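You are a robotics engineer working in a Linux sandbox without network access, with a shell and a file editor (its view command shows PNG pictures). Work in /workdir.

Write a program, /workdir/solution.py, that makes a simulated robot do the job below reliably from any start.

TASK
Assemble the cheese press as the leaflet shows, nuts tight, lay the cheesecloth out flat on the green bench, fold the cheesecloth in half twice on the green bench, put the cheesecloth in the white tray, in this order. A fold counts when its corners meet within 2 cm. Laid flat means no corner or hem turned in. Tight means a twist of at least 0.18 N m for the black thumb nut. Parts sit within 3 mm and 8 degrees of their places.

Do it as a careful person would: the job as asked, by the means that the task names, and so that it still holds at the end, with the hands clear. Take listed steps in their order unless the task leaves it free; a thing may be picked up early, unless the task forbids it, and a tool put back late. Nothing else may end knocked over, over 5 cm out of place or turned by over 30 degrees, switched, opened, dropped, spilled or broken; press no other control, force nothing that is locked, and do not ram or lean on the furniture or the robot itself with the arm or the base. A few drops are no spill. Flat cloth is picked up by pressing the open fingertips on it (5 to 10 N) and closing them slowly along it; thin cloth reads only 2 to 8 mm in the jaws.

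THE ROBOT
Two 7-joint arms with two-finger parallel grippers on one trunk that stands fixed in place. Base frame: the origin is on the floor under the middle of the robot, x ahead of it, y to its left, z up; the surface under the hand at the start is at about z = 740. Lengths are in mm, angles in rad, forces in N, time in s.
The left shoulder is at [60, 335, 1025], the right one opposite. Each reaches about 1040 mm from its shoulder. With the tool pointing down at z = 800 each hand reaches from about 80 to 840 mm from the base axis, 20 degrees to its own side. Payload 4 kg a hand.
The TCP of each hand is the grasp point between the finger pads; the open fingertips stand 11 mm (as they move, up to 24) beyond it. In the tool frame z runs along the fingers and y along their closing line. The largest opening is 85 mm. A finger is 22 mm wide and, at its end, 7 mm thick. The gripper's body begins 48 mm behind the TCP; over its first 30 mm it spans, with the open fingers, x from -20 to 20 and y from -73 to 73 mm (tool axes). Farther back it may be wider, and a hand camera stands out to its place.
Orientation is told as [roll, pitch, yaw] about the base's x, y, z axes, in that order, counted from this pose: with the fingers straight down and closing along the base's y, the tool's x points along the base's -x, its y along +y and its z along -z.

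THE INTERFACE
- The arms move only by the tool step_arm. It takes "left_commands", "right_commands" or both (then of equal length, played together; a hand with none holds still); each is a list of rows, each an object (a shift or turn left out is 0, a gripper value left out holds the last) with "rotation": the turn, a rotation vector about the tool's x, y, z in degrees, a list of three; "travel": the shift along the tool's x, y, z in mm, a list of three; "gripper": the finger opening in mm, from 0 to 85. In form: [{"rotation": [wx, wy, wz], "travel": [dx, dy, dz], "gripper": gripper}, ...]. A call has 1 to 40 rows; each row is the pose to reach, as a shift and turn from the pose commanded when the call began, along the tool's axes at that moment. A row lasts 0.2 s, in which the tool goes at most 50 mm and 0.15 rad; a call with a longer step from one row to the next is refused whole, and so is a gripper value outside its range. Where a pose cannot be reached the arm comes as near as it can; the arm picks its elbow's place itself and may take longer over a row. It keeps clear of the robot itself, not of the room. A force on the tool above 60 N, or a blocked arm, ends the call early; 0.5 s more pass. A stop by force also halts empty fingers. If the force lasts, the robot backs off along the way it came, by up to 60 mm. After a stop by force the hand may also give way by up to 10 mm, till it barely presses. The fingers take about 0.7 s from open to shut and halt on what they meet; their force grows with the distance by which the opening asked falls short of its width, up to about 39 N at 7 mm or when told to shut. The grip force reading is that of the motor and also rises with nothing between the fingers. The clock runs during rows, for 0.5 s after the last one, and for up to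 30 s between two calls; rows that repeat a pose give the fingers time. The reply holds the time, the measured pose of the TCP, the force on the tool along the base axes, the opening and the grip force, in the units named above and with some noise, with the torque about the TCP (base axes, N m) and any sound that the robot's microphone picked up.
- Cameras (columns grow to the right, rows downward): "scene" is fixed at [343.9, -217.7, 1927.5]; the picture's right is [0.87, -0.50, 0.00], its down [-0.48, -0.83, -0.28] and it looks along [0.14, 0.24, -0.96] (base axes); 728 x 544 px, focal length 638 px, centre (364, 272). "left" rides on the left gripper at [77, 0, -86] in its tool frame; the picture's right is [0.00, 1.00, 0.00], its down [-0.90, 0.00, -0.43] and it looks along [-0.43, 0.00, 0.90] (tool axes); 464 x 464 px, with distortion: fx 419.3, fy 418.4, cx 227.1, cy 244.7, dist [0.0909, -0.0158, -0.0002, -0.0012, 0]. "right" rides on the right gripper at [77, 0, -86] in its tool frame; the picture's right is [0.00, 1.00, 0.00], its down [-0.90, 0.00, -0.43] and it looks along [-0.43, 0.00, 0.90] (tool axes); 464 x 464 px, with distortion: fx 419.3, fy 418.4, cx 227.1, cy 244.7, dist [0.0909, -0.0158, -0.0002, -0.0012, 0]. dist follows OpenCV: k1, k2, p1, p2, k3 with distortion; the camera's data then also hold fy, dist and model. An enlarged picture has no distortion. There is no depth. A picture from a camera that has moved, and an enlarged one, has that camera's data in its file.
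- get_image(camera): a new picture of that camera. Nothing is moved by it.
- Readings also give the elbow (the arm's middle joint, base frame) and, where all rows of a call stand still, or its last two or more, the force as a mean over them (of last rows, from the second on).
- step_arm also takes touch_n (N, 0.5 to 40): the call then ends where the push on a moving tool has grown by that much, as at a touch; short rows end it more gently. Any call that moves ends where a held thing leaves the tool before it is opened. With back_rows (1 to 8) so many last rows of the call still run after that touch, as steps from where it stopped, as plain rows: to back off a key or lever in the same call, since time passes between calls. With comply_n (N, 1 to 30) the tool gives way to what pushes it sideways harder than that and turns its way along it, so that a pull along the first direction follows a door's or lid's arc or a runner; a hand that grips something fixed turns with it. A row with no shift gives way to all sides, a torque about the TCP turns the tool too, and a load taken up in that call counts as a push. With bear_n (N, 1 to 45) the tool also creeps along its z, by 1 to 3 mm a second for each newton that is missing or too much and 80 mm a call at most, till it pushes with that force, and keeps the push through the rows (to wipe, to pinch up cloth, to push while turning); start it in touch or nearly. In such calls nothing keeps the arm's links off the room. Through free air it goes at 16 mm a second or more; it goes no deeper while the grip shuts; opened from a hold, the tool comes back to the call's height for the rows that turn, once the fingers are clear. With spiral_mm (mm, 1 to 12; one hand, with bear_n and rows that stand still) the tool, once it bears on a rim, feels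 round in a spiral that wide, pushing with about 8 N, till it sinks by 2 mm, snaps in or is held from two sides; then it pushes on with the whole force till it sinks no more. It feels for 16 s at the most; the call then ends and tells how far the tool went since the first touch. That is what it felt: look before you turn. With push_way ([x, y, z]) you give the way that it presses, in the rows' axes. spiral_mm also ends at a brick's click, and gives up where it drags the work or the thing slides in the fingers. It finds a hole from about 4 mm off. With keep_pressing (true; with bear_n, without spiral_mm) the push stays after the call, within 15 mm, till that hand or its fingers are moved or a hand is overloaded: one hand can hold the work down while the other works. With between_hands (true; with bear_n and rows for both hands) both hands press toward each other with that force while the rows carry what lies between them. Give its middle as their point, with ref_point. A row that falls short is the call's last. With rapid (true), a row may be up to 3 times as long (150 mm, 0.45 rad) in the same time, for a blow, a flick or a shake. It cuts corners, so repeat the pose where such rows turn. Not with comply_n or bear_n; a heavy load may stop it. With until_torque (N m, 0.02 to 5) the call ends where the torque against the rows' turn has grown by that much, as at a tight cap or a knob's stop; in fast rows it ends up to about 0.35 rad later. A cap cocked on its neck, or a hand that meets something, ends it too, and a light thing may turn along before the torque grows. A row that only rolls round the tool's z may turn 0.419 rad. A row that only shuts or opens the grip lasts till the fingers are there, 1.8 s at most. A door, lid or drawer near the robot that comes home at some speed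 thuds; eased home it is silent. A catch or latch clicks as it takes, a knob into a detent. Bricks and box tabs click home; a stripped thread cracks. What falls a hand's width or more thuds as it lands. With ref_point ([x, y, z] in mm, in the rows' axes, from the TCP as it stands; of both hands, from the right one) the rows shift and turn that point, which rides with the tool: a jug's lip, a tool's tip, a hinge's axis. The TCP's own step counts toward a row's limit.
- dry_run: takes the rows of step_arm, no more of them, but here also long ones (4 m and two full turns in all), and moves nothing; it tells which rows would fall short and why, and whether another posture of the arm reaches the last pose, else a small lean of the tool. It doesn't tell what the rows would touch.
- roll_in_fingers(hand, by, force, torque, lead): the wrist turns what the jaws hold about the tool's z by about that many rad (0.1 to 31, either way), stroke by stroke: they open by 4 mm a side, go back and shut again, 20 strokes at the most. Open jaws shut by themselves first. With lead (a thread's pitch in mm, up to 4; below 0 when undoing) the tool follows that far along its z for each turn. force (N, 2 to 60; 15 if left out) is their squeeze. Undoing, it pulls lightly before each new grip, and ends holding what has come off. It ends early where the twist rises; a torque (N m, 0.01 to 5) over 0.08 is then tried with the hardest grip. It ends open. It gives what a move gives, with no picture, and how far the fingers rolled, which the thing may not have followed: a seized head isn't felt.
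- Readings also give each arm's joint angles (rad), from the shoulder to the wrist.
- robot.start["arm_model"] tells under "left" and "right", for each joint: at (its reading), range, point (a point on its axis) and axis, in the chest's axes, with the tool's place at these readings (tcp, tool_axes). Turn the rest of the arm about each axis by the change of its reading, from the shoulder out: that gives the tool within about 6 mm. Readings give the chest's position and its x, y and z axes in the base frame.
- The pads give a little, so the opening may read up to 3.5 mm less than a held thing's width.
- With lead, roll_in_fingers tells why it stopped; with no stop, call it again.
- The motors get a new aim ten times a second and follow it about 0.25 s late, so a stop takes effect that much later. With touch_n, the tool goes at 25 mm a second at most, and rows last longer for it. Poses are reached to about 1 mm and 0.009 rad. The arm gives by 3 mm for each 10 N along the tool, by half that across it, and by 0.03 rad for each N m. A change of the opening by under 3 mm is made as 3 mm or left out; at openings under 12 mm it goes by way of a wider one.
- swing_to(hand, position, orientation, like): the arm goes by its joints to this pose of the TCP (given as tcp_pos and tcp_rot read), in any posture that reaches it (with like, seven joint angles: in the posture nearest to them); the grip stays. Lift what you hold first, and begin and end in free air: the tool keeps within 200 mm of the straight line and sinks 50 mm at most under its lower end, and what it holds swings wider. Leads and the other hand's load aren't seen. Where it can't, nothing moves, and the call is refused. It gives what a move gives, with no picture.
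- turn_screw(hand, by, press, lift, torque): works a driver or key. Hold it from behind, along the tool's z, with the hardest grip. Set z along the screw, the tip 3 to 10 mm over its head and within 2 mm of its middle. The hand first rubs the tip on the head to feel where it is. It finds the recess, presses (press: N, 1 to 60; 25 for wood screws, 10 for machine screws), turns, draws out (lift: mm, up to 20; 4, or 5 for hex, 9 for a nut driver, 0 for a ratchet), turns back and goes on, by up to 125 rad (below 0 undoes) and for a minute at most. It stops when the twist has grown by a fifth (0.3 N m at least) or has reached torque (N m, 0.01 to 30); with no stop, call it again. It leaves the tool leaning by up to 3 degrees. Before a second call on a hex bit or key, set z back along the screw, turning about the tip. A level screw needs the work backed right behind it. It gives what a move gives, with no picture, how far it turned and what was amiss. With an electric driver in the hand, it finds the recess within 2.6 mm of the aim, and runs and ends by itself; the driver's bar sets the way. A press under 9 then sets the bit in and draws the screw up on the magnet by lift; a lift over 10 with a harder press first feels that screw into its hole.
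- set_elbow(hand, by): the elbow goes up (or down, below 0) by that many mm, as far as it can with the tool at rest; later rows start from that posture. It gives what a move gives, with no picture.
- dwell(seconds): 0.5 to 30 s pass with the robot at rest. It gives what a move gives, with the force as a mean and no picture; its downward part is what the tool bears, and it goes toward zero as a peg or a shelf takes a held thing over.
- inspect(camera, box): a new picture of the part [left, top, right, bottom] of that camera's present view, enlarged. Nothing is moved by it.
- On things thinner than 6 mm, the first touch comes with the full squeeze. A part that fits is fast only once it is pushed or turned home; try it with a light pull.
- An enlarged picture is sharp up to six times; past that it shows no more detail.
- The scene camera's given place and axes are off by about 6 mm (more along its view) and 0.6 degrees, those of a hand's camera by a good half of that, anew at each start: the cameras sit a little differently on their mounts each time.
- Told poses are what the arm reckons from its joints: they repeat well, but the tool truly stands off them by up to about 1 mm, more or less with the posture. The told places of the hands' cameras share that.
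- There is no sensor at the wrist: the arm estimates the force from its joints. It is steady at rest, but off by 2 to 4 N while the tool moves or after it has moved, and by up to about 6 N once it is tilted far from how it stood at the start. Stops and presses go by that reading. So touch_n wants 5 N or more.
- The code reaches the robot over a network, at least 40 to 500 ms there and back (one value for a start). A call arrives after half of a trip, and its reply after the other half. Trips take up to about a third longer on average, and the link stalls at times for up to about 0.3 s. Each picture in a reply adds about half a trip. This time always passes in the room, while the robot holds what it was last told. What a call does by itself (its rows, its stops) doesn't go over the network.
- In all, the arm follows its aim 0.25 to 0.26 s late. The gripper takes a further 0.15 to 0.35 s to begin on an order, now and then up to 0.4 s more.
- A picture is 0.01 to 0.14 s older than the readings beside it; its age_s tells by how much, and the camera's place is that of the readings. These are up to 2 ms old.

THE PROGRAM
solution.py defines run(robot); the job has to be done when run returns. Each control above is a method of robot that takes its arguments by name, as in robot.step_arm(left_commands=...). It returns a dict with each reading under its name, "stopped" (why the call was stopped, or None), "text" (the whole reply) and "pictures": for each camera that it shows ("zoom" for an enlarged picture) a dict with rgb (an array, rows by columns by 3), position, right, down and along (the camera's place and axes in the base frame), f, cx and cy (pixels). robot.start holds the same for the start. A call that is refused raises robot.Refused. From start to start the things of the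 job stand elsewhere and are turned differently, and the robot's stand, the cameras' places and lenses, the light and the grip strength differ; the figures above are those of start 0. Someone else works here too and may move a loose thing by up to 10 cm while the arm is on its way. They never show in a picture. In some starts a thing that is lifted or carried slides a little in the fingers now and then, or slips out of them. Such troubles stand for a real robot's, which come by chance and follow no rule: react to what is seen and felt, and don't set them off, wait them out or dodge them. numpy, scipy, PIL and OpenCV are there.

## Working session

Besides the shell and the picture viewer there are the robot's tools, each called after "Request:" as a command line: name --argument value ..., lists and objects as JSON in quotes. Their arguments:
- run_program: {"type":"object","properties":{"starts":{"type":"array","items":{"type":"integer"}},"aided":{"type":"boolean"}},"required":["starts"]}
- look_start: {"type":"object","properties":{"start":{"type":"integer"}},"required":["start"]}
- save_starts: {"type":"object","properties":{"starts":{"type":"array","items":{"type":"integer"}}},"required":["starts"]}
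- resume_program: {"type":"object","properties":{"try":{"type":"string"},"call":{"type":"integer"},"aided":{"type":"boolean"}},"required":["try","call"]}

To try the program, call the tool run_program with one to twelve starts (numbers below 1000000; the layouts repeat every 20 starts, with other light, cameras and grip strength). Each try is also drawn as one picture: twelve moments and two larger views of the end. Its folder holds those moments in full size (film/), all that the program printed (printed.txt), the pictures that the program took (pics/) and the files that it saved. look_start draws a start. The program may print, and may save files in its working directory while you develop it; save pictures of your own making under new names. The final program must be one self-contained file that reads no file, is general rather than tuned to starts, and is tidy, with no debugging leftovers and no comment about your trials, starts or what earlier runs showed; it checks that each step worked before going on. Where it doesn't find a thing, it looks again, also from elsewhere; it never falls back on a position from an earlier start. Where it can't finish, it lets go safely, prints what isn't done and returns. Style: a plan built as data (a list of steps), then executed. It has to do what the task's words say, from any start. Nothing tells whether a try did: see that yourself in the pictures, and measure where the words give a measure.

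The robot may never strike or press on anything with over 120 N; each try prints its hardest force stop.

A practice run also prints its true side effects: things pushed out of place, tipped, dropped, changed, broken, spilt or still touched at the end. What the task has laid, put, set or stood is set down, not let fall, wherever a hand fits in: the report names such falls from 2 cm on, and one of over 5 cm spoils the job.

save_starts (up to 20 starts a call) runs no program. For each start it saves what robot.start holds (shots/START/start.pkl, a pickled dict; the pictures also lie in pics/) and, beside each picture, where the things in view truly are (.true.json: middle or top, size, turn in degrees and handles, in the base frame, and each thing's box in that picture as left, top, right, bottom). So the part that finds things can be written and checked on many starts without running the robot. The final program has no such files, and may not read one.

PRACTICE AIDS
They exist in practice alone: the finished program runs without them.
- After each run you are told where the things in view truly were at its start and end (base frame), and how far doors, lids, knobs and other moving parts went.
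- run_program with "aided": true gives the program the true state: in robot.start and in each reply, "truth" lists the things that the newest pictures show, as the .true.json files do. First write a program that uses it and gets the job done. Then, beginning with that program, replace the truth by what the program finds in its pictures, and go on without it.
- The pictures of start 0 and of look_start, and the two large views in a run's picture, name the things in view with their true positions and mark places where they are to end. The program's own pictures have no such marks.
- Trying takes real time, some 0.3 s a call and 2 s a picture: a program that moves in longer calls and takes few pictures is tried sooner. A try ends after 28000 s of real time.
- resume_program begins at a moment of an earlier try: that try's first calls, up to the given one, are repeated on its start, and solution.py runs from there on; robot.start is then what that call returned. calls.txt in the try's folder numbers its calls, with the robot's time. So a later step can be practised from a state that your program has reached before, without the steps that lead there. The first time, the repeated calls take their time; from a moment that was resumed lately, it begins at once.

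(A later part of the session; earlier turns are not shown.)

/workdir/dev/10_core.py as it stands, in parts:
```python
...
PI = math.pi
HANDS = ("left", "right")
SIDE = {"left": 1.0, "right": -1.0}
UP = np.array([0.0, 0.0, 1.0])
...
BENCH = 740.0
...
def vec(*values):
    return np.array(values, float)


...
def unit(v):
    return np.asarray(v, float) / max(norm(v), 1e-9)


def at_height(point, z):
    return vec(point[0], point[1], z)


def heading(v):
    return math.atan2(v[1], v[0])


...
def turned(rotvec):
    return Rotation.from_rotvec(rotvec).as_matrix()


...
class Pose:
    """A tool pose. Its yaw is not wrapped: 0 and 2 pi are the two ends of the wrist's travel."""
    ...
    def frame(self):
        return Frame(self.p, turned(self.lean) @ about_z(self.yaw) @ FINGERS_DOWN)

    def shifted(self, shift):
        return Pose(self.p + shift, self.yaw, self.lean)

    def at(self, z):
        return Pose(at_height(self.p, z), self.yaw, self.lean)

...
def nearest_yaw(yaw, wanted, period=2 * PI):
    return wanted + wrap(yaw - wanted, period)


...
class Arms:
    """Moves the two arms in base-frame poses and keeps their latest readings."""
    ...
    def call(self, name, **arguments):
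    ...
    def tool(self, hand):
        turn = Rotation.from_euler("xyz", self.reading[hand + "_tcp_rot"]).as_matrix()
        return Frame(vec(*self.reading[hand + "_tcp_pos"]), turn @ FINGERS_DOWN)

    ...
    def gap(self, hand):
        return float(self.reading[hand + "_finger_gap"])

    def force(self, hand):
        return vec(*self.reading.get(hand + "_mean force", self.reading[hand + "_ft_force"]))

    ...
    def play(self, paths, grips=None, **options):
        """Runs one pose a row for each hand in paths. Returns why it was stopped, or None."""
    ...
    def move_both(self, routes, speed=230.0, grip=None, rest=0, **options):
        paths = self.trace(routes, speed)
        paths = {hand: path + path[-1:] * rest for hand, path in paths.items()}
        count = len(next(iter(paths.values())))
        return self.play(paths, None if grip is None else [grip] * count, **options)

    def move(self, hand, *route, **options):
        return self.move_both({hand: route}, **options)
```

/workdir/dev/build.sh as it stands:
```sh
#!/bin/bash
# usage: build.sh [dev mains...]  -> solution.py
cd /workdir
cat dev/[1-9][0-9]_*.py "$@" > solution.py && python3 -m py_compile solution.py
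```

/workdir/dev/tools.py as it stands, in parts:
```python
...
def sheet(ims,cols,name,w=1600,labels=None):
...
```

View /workdir/v/a.png

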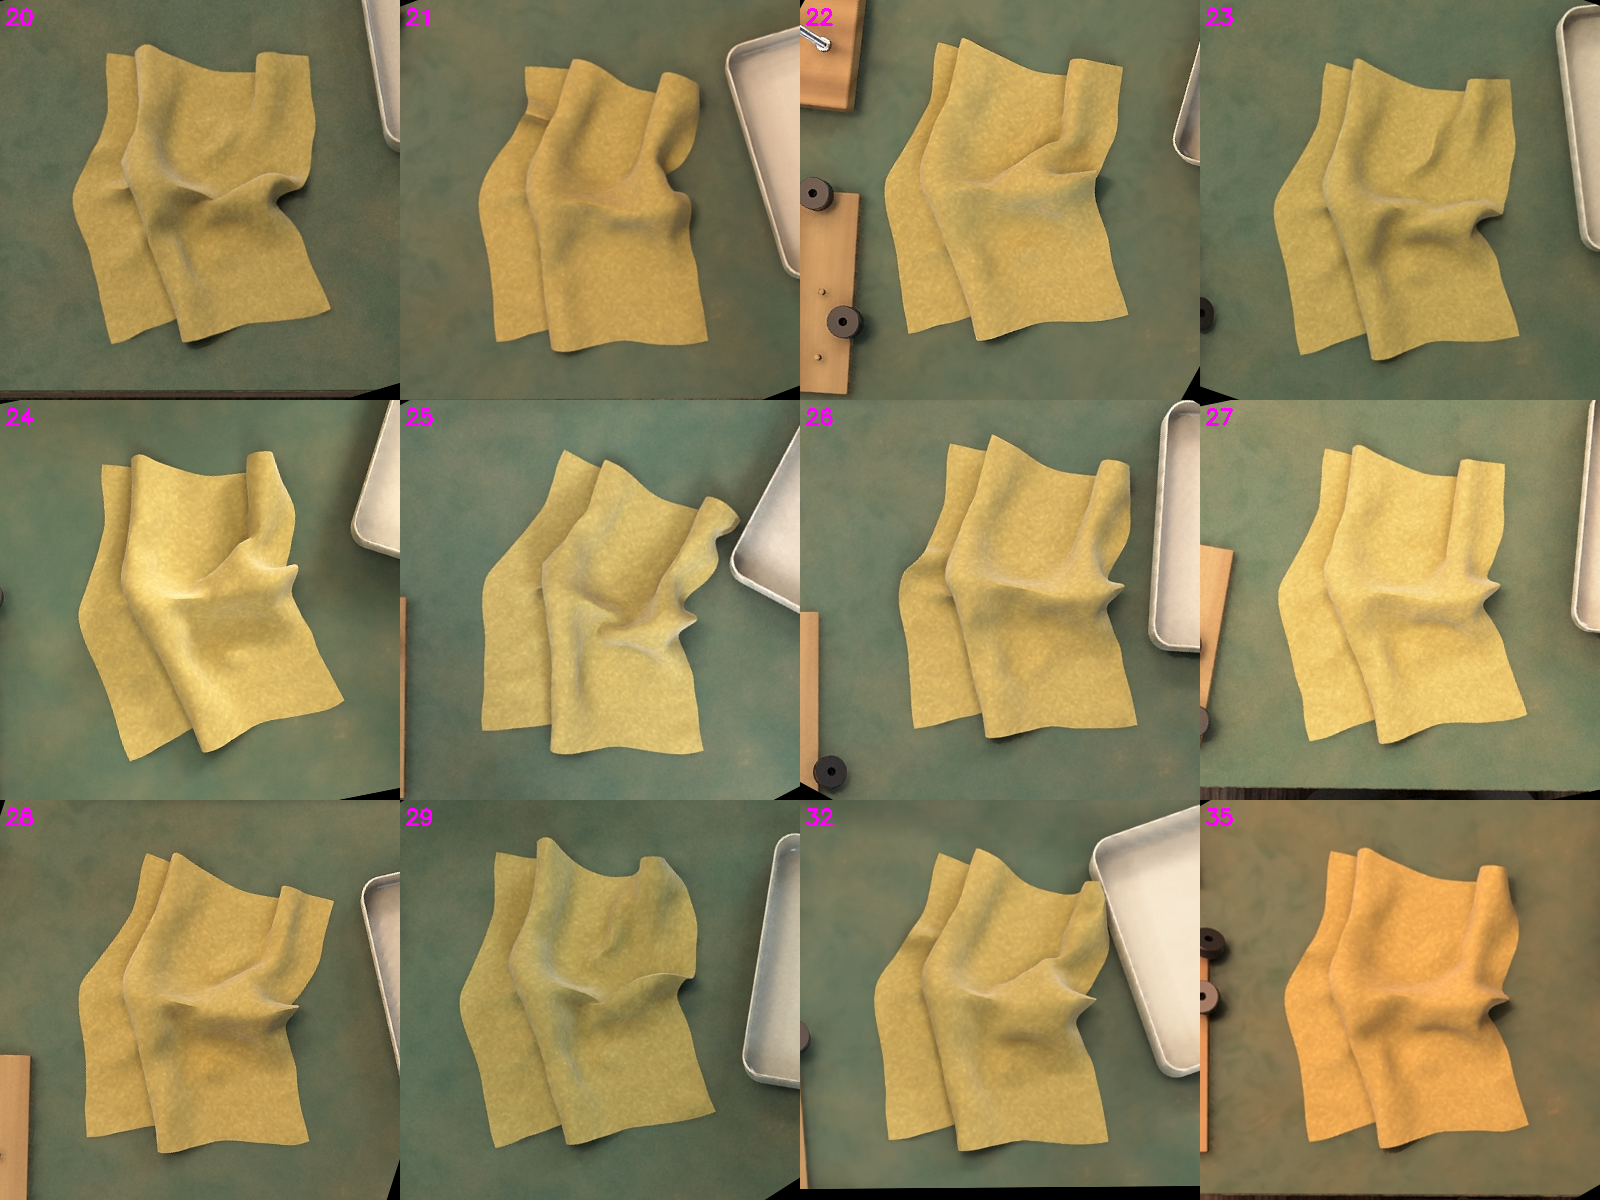

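View /workdir/v/b.png

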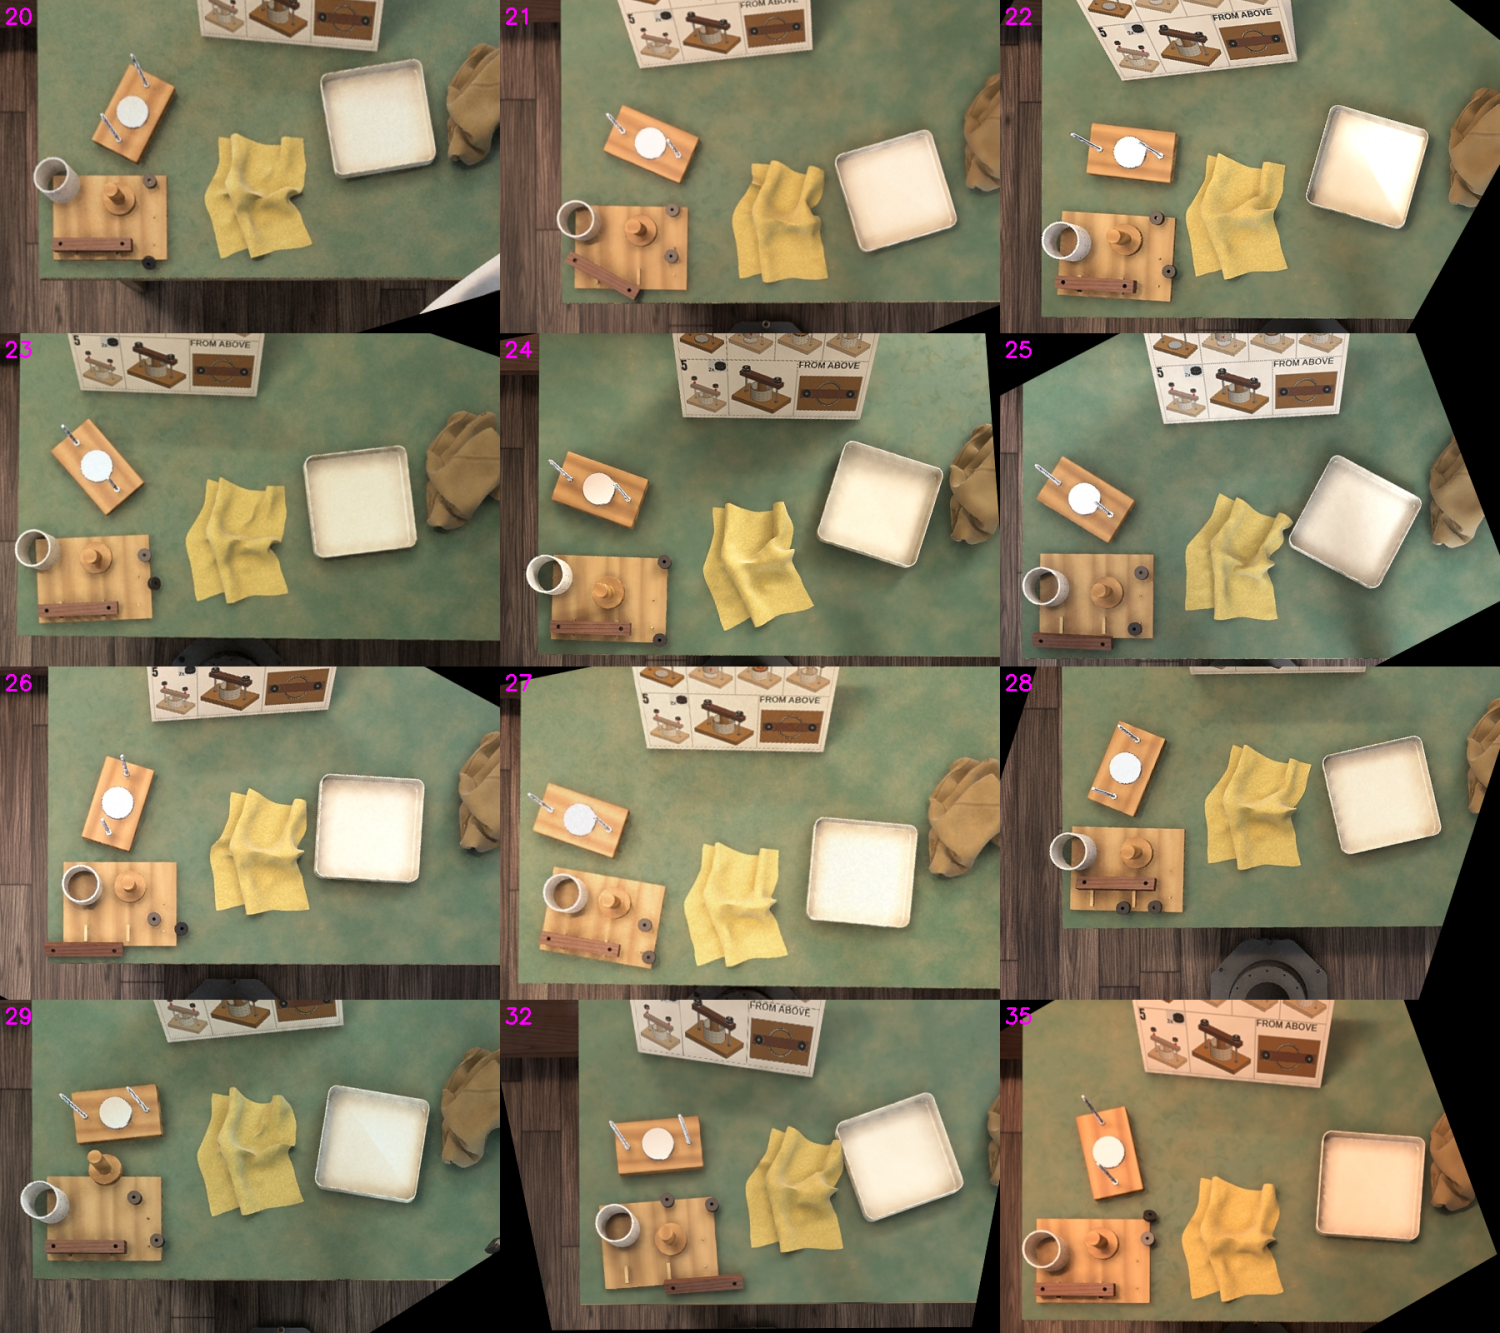

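```bash
cd /workdir; cat > dev/aid.py <<'EOF'
import pickle
from PIL import Image
np.set_printoptions(precision=1,suppress=True,linewidth=200)
def proj(c,P):
    d=np.asarray(P,float)-c['position']; z=d@c['along']
    return np.stack([c['cx']+c['f']*(d@c['right'])/z,c['cy']+c['f']*(d@c['down'])/z],-1)
def things(T):
    if isinstance(T,dict): T=T.get('scene',T)
    if isinstance(T,dict): T=T['things']
    return T
def thing(r,n):
    return [t for t in things(r['truth']) if t['name']==n]
_k=[0]
def snap(g,name,c,half=220,z=760):
    sc=g.robot.start['pictures']['scene'] if 'scene' in g.robot.start['pictures'] else SC[0]
    P=np.array([[c[0]+a*half,c[1]+b*half,z] for a in(-1,1) for b in(-1,1)]); u=proj(sc,P)
    box=np.clip([*u.min(0),*u.max(0)],0,[728,544,728,544])
    r=g.call('inspect',camera='scene',box=[int(x) for x in box])
    _k[0]+=1; Image.fromarray(r['pictures']['zoom']['rgb']).save(f's{_k[0]:02d}_{name}.png')
    return r
SC=[None]
def hsnap(g,name,h):
    r=g.call('get_image',camera=h)
    _k[0]+=1; Image.fromarray(r['pictures'][h]['rgb']).save(f's{_k[0]:02d}_{name}.png')
    return r
def state(g,tag,hands=HANDS):
    print(tag,'t',g.reading['time_s'],*[f"{h[0]}: {g.tool(h).p} F{g.force(h)} gap {g.gap(h)} grip {g.reading[h+'_grasp_force']}" for h in hands], g.reading['stopped'] or '')
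EOF
cat > dev/main_c1.py <<'EOF'
def pinch(g,poses,opening=44):
    g.move_both({h:[p.at(900),p.at(778)] for h,p in poses.items()},grip=opening,rest=2)
    for h,p in poses.items():
        g.move(h,p.at(755),speed=15,touch_n=5); state(g,'touch',[h])
    n=8
    g.play({h:[g.aim[h]]*(n+2) for h in poses},[opening]*2+list(np.linspace(opening,0,n+1)[1:]),bear_n=7); state(g,'shut')
    g.play({h:[g.aim[h]]*3 for h in poses},[0]*3); state(g,'shut2')
def run(robot):
    g=Arms(robot)
    c=thing(robot.start,'cheesecloth')[0]; K=np.array(c['own_corners']); mid=np.array(c['centre'])
    nl,nr=K[2],K[3]
    g.move_both({'left':[Pose(at_height(nl,1000)+vec(0,100,0),PI)],'right':[Pose(at_height(nr,1000)-vec(0,100,0),PI)]})
    e=unit(at_height(nl-nr,0)); f=vec(e[1],-e[0],0)
    yaw=PI+heading(f)
    P={'left':Pose(nl-e*28+f*20,yaw),'right':Pose(nr+e*28+f*20,yaw)}
    pinch(g,P)
    hsnap(g,'pl','left'); hsnap(g,'pr','right')
    g.move_both({h:[g.aim[h].at(820)] for h in HANDS},speed=80); state(g,'up')
    hsnap(g,'ul','left'); hsnap(g,'ur','right'); snap(g,'up',mid)
    m=(P['left'].p+P['right'].p)/2
    for w in (220,240,255,270,280):
        g.move_both({h:[Pose(at_height(m,820)+vec(0,SIDE[h]*w/2,0),PI)] for h in HANDS},speed=60,rest=2); state(g,f'w{w}')
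        r=snap(g,f'w{w}',mid); print(thing(r,'cheesecloth'))
        if abs(g.force('left')[1]-g.force('right')[1])>9: break
    g.move_both({h:[g.aim[h].shifted(vec(150,0,0)).at(1080)] for h in HANDS},speed=150,rest=3); state(g,'hang')
    r=snap(g,'hang',mid,300); print(thing(r,'cheesecloth'))
    x0=g.aim['left'].p[0]
    g.move_both({h:[g.aim[h].shifted(vec(100,0,0)),g.aim[h].shifted(vec(-150,0,0)).at(800),g.aim[h].shifted(vec(-190,0,0)).at(768)] for h in HANDS},speed=120,rest=3); state(g,'laid')
    r=snap(g,'laid',mid,260); print(thing(r,'cheesecloth'))
    g.move_both({h:[g.aim[h]] for h in HANDS},grip=44,rest=3)
    g.move_both({h:[g.aim[h].at(850),Pose(vec(270,560*SIDE[h],1100),PI+.7*SIDE[h])] for h in HANDS})
    r=snap(g,'end',mid,260); print(thing(r,'cheesecloth'))
EOF
dev/build.sh dev/aid.py dev/main_c1.py
```

```text
(no output)
```

Request:
run_program --starts '[22]' --aided true

```text
start 22: the program ran to its end; ended at 50 s after 23 calls; force stops 0; side effects: none; picture: runs/006_start22/film.png
truly, at the start (base frame, mm): cheese press base middle [597.0, 275.0, 810.0], turned -96.0 degrees; cheese hoop middle [385.0, 418.0, 775.0], turned 34.0 degrees; wooden follower middle [393.0, 289.0, 784.0], turned -93.0 degrees; press bar middle [286.0, 355.0, 766.0], turned -93.0 degrees; black thumb nut middle [317.0, 185.0, 757.0], turned 146.0 degrees; black thumb nut middle [443.0, 214.0, 757.0], turned 1.0 degrees; cheesecloth middle [451.0, 38.0, 749.0], its own corners [[574.0, -84.0, 741.0], [598.0, 100.0, 741.0], [307.0, 129.0, 741.0], [328.0, -90.0, 741.0]], 57% lying open; green bench top [613.0, -120.0, 740.0], turned -90.0 degrees; cloth tray top [566.0, -282.0, 744.0], turned -106.0 degrees; press parts board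 middle [354.0, 316.0, 748.0], turned -93.0 degrees; white tray middle [566.0, -282.0, 755.0], turned -106.0 degrees
truly, at the end (base frame, mm): cheese press base middle [597.0, 275.0, 810.0], turned -96.0 degrees; cheese hoop middle [385.0, 418.0, 775.0], turned 34.0 degrees; wooden follower middle [393.0, 289.0, 784.0], turned -93.0 degrees; press bar middle [286.0, 355.0, 766.0], turned -93.0 degrees; black thumb nut middle [317.0, 185.0, 757.0], turned 146.0 degrees; black thumb nut middle [443.0, 214.0, 757.0], turned 1.0 degrees; cheesecloth middle [421.0, 16.0, 743.0], its own corners [[576.0, -140.0, 741.0], [566.0, 160.0, 741.0], [278.0, 164.0, 742.0], [275.0, -123.0, 742.0]], 88% lying open; green bench top [613.0, -120.0, 740.0], turned -90.0 degrees; cloth tray top [566.0, -282.0, 744.0], turned -106.0 degrees; press parts board middle [354.0, 316.0, 748.0], turned -93.0 degrees
 as the tool got
shut t 19.1 l: [331.  101.3 765. ] F[-0.5 -0.8  7.2] gap 2.0 grip 35.7 r: [344.9 -59.2 765.2] F[-1.1  2.8  7.1] gap 2.0 grip 35.8 
shut2 t 20.6 l: [331.  101.3 765. ] F[-0.5 -0.8  8.2] gap 2.0 grip 35.5 r: [344.9 -59.2 765.2] F[-0.7  3.1  7.4] gap 2.0 grip 36.1 
up t 23.7 l: [330.4 102.2 816.6] F[-1.2  0.7 -1.4] gap 2.0 grip 36.2 r: [344.8 -60.9 817.2] F[0.1 3.7 0.8] gap 2.0 grip 35.7 
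w220 t 27.7 l: [336.4 131.9 817. ] F[-0.9 -2.3 -0.3] gap 2.0 grip 35.8 r: [337.2 -89.7 817.7] F[-1.6  2.9  2.6] gap 2.0 grip 35.4 
[{'name': 'cheesecloth', 'centre': [443.0, 24.0, 760.0], 'corners': [[316.0, 139.0, 783.0], [318.0, -100.0, 782.0], [586.0, -104.0, 741.0], [588.0, 100.0, 741.0]], 'top_z': 809.0, 'own_corners': [[586.0, -104.0, 741.0], [588.0, 100.0, 741.0], [316.0, 139.0, 783.0], [318.0, -100.0, 782.0]], 'lies_open': 0.65}]
w240 t 29.9 l: [337.4 137.1 817.8] F[ -0.7 -11.8  -2.5] gap 2.0 grip 35.5 r: [338.5 -93.9 819.1] F[-0.8 12.7  2.2] gap 2.0 grip 36.1 
[{'name': 'cheesecloth', 'centre': [444.0, 23.0, 761.0], 'corners': [[317.0, 144.0, 784.0], [319.0, -104.0, 783.0], [589.0, -105.0, 741.0], [587.0, 99.0, 741.0]], 'top_z': 810.0, 'own_corners': [[589.0, -105.0, 741.0], [587.0, 99.0, 741.0], [317.0, 144.0, 784.0], [319.0, -104.0, 783.0]], 'lies_open': 0.67}]
hang t 34.4 l: [ 486.9  136.  1076.6] F[-1.  -9.7 -0.8] gap 2.0 grip 35.7 r: [ 487.   -94.  1077.5] F[-0.6 11.9  1.7] gap 2.0 grip 35.6 
[{'name': 'cheesecloth', 'centre': [515.0, 18.0, 945.0], 'corners': [[467.0, 142.0, 1042.0], [467.0, -104.0, 1041.0], [509.0, -122.0, 1032.0], [525.0, 170.0, 949.0]], 'top_z': 1069.0, 'own_corners': [[500.0, -130.0, 797.0], [536.0, 150.0, 792.0], [467.0, 142.0, 1042.0], [467.0, -104.0, 1041.0]], 'lies_open': 0.2}]
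laid t 41.4 l: [297.8 137.4 766.3] F[  0.2 -10.9  -1.2] gap 2.0 grip 35.6 r: [298.6 -93.6 767.2] F[-0.3 13.4 -0.5] gap 2.0 grip 35.7 
[{'name': 'cheesecloth', 'centre': [421.0, 17.0, 743.0], 'corners': [[279.0, 150.0, 740.0], [280.0, -109.0, 741.0], [576.0, -140.0, 741.0], [566.0, 160.0, 741.0]], 'top_z': 767.0, 'own_corners': [[576.0, -140.0, 741.0], [566.0, 160.0, 741.0], [279.0, 150.0, 740.0], [280.0, -109.0, 741.0]], 'lies_open': 0.86}]
[{'name': 'cheesecloth', 'centre': [421.0, 16.0, 743.0], 'corners': [[278.0, 164.0, 742.0], [275.0, -123.0, 742.0], [576.0, -140.0, 741.0], [566.0, 160.0, 741.0]], 'top_z': 767.0, 'own_corners': [[576.0, -140.0, 741.0], [566.0, 160.0, 741.0], [278.0, 164.0, 742.0], [275.0, -123.0, 742.0]], 'lies_open': 0.88}]
```

```bash
cd /workdir; cat > dev/show.py <<'EOF'
import sys; sys.path.insert(0,'/workdir/dev')
from tools import *
run=sys.argv[1]; pat=sys.argv[2] if len(sys.argv)>2 else 's[0-9]*.png'; cols=int(sys.argv[3]) if len(sys.argv)>3 else 4; w=int(sys.argv[4]) if len(sys.argv)>4 else 1600
fs=[f for p in pat.split(',') for f in sorted(glob.glob(f'/workdir/runs/{run}/{p}'))]
sheet([np.array(Image.open(f).convert('RGB')) for f in fs],cols,'a',w,labels=[f.split('/')[3].split('start')[1]+' '+os.path.basename(f)[:-4] for f in fs])
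EOF
python3 dev/show.py '006*'; cut -c1-260 runs/006*/printed.txt | head -12
```

```text
touch t 10.4 l: [329.6 102.2 763.3] F[-0.1 -1.  -0.2] gap 44.6 grip 0.2 stopped in row 7 (left hand): the force on the tool changed by as much as was asked; the commanded pose now lies on the row's line, as far along as the tool got
touch t 12.7 r: [344.  -60.5 763. ] F[-0.2  1.9  2.5] gap 43.9 grip 0.3 stopped in row 7 (right hand): the force on the tool changed by as much as was asked; the commanded pose now lies on the row's line, as far along as the tool got
shut t 19.1 l: [331.  101.3 765. ] F[-0.5 -0.8  7.2] gap 2.0 grip 35.7 r: [344.9 -59.2 765.2] F[-1.1  2.8  7.1] gap 2.0 grip 35.8 
shut2 t 20.6 l: [331.  101.3 765. ] F[-0.5 -0.8  8.2] gap 2.0 grip 35.5 r: [344.9 -59.2 765.2] F[-0.7  3.1  7.4] gap 2.0 grip 36.1 
up t 23.7 l: [330.4 102.2 816.6] F[-1.2  0.7 -1.4] gap 2.0 grip 36.2 r: [344.8 -60.9 817.2] F[0.1 3.7 0.8] gap 2.0 grip 35.7 
w220 t 27.7 l: [336.4 131.9 817. ] F[-0.9 -2.3 -0.3] gap 2.0 grip 35.8 r: [337.2 -89.7 817.7] F[-1.6  2.9  2.6] gap 2.0 grip 35.4 
[{'name': 'cheesecloth', 'centre': [443.0, 24.0, 760.0], 'corners': [[316.0, 139.0, 783.0], [318.0, -100.0, 782.0], [586.0, -104.0, 741.0], [588.0, 100.0, 741.0]], 'top_z': 809.0, 'own_corners': [[586.0, -104.0, 741.0], [588.0, 100.0, 741.0], [316.0, 139.0, 78
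w240 t 29.9 l: [337.4 137.1 817.8] F[ -0.7 -11.8  -2.5] gap 2.0 grip 35.5 r: [338.5 -93.9 819.1] F[-0.8 12.7  2.2] gap 2.0 grip 36.1 
[{'name': 'cheesecloth', 'centre': [444.0, 23.0, 761.0], 'corners': [[317.0, 144.0, 784.0], [319.0, -104.0, 783.0], [589.0, -105.0, 741.0], [587.0, 99.0, 741.0]], 'top_z': 810.0, 'own_corners': [[589.0, -105.0, 741.0], [587.0, 99.0, 741.0], [317.0, 144.0, 784.
hang t 34.4 l: [ 486.9  136.  1076.6] F[-1.  -9.7 -0.8] gap 2.0 grip 35.7 r: [ 487.   -94.  1077.5] F[-0.6 11.9  1.7] gap 2.0 grip 35.6 
[{'name': 'cheesecloth', 'centre': [515.0, 18.0, 945.0], 'corners': [[467.0, 142.0, 1042.0], [467.0, -104.0, 1041.0], [509.0, -122.0, 1032.0], [525.0, 170.0, 949.0]], 'top_z': 1069.0, 'own_corners': [[500.0, -130.0, 797.0], [536.0, 150.0, 792.0], [467.0, 142.0
laid t 41.4 l: [297.8 137.4 766.3] F[  0.2 -10.9  -1.2] gap 2.0 grip 35.6 r: [298.6 -93.6 767.2] F[-0.3 13.4 -0.5] gap 2.0 grip 35.7 
```

View /workdir/v/a.png

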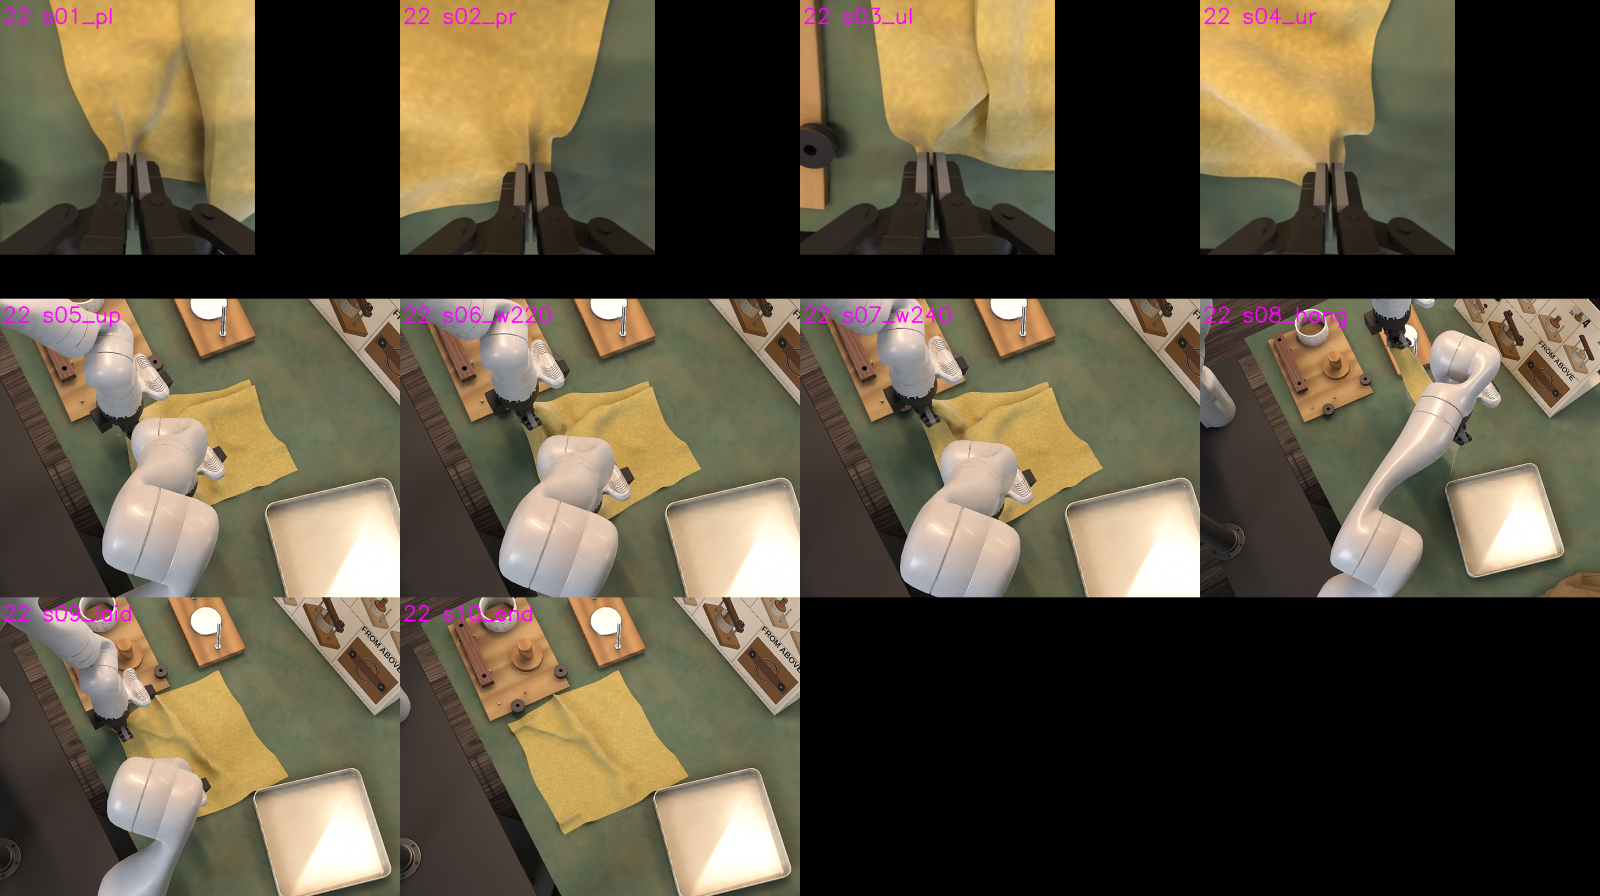

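```bash
cd /workdir; python3 dev/show.py '006*' 's10*,film/0[789]*,film/10*,film/11*' 3 1600; ls runs/006*/film
```

```text
00_0s.png
01_5s.png
02_5s.png
03_13s.png
04_19s.png
05_25s.png
06_25s.png
07_30s.png
08_41s.png
09_49s.png
10_49s.png
11_50s.png
```

View /workdir/v/a.png

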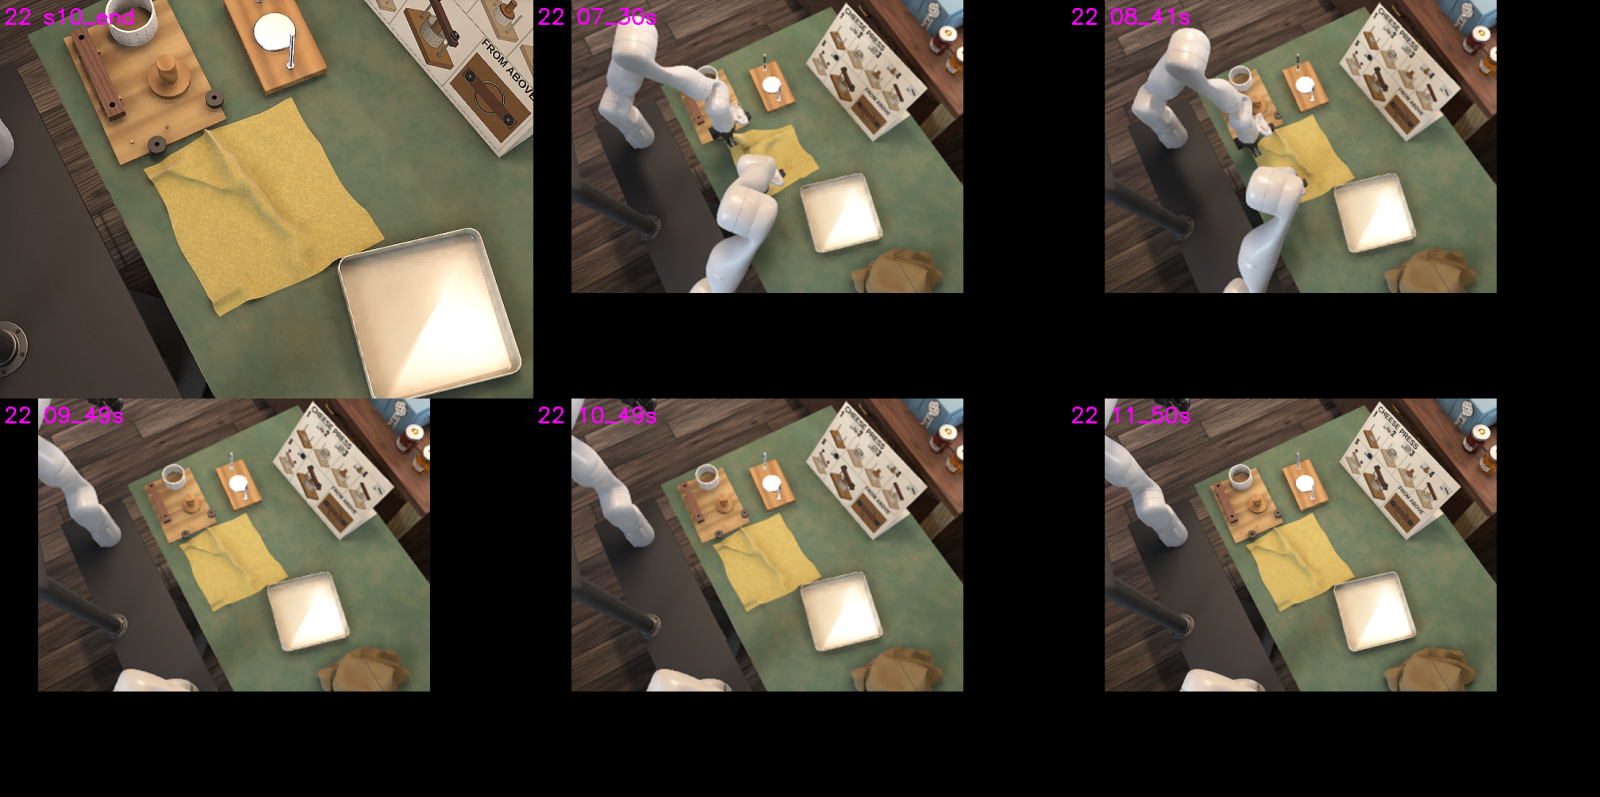

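```bash
cd /workdir; cat >> dev/aid.py <<'EOF'
import os,re
def startno():
    m=re.search(r'start(\d+)',os.getcwd()); return int(m.group(1)) if m else -1
def cloth(r):
    c=thing(r,'cheesecloth')
    if not c: print('no cloth'); return None
    c=c[0]; print('   cloth',np.array(c['own_corners']).astype(int).tolist(),'top',c['top_z'],'open',c['lies_open']); return np.array(c['own_corners'])
EOF
cat > dev/main_c2.py <<'EOF'
def tip(gap): return float(np.interp(gap,[0,20,40,60,85],[24.3,23.8,22.2,18.8,11]))
def pinch(g,spots,opening,pin=True):
    # spots: hand -> (pose with TCP midway between the open fingers, direction toward the pinning finger)
    z=BENCH+tip(opening)
    g.move_both({h:[p.at(860),p.at(z+8)] for h,(p,d) in spots.items()},grip=opening,rest=1)
    g.move_both({h:[p.at(z+1)] for h,(p,d) in spots.items()},speed=20)
    g.play({h:[p.at(z+1)]*5 for h,(p,d) in spots.items()},bear_n=7); state(g,'press')
    n=6; k=np.arange(1,n+1)/n
    g.play({h:[g.aim[h].shifted(d*opening/2*s*pin) for s in k]+[g.aim[h].shifted(d*opening/2*pin)]*2 for h,(p,d) in spots.items()},list(opening*(1-k))+[0,0],bear_n=7); state(g,'shut')
def park(g):
    g.move_both({h:[g.aim[h].at(900),Pose(vec(300,480*SIDE[h],1050),g.aim[h].yaw)] for h in HANDS})
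def run(robot):
    g=Arms(robot); n=startno(); print(os.getcwd()); v=(n//20-1)%7
    mode,opening,out,lean,rel=[('d',30,4,0,12),('d',30,4,.8,12),('s',30,4,0,12),('s',30,4,.9,12),('d',30,-6,.8,12),('d',30,-6,0,25),('d',20,0,0,12)][v]
    print('variant',mode,opening,out,lean,rel)
    K=cloth(robot.start); mid=vec(430,35,760)
    def spot(h,corner,d,s,mode):
        # d: inward from the held edge, s: inward from the side edge
        if mode=='d':
            yaw=nearest_yaw(heading(d)+PI/2,PI+SIDE[h]*PI/2,PI); return Pose(corner+d*(out+opening/2)+s*14,yaw),d
        yaw=nearest_yaw(heading(d),PI,PI); return Pose(corner+d*14+s*(out+opening/2),yaw),s
    nl,nr=K[2],K[3]
    e=unit(at_height(nl-nr,0)); f=vec(e[1],-e[0],0)
    S={'left':spot('left',nl,turned(UP*.15)@f,turned(UP*.15)@-e,'d'),'right':spot('right',nr,f,e,'d')}
    g.move_both({h:[S[h][0].at(1000)] for h in HANDS})
    pinch(g,S,opening); hsnap(g,'pinch','right')
    Y={h:PI+SIDE[h]*PI/2 for h in HANDS}
    def line(x,z,w=268,lean=0): return {h:Pose(vec(x,35+SIDE[h]*w/2,z),Y[h],vec(0,lean,0)) for h in HANDS}
    def route(*L): return {h:[l[h] for l in L] for h in HANDS}
    g.move_both({h:[g.aim[h].at(800)] for h in HANDS},speed=100)
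    g.move_both(route(line(330,900,250),line(480,1075),line(620,1075)),speed=180,rest=2); state(g,'hang'); cloth(snap(g,'hang',mid,300))
    g.move_both(route(line(620,1045),line(350,790),line(310,772),line(275,768)),speed=120,rest=1); state(g,'laid'); hsnap(g,'laid','right')
    g.move_both({h:[g.aim[h]] for h in HANDS},grip=opening+10,rest=3)
    park(g); K=cloth(snap(g,'flat',mid,220))
    fr,fl,nl,nr=K
    e=unit(at_height(fl-fr,0)); d=unit(at_height(nl+nr-fl-fr,0))
    S={'left':spot('left',fl,d,-e,mode),'right':spot('right',fr,d,e,mode)}
    g.move_both({h:[S[h][0].at(950)] for h in HANDS})
    pinch(g,S,opening); hsnap(g,'pinch','right')
    A={h:g.aim[h] for h in HANDS}; goal={'left':nl,'right':nr}; src={'left':fl,'right':fr}
    R={}
    for h in HANDS:
        a=A[h].p; back=(a-src[h])@d; b=a+(goal[h]-src[h])-2*back*d; R[h]=[]
        L=np.cross(d,UP)*-lean
        for s in np.linspace(0,1,13)[1:]:
            t=(1-math.cos(s*PI))/2; P=a+(b-a)*t; P[2]=BENCH+110*math.sin(s*PI)+rel*t
            pose=Pose(P,A[h].yaw,L*t); R[h].append(pose.shifted(-pose.frame.R[:,2]*24))
    g.move_both(R,speed=110,rest=1); state(g,'over'); hsnap(g,'over','right'); cloth(snap(g,'over',mid,220))
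    g.move_both({h:[g.aim[h]] for h in HANDS},grip=opening+15,rest=3); hsnap(g,'open','right')
    g.move_both({h:[g.aim[h].shifted(-g.aim[h].frame.R[:,2]*50)] for h in HANDS},speed=80)
    park(g); K=cloth(snap(g,'fold1',mid,220))
EOF
dev/build.sh dev/aid.py dev/main_c2.py
```

```text
(no output)
```

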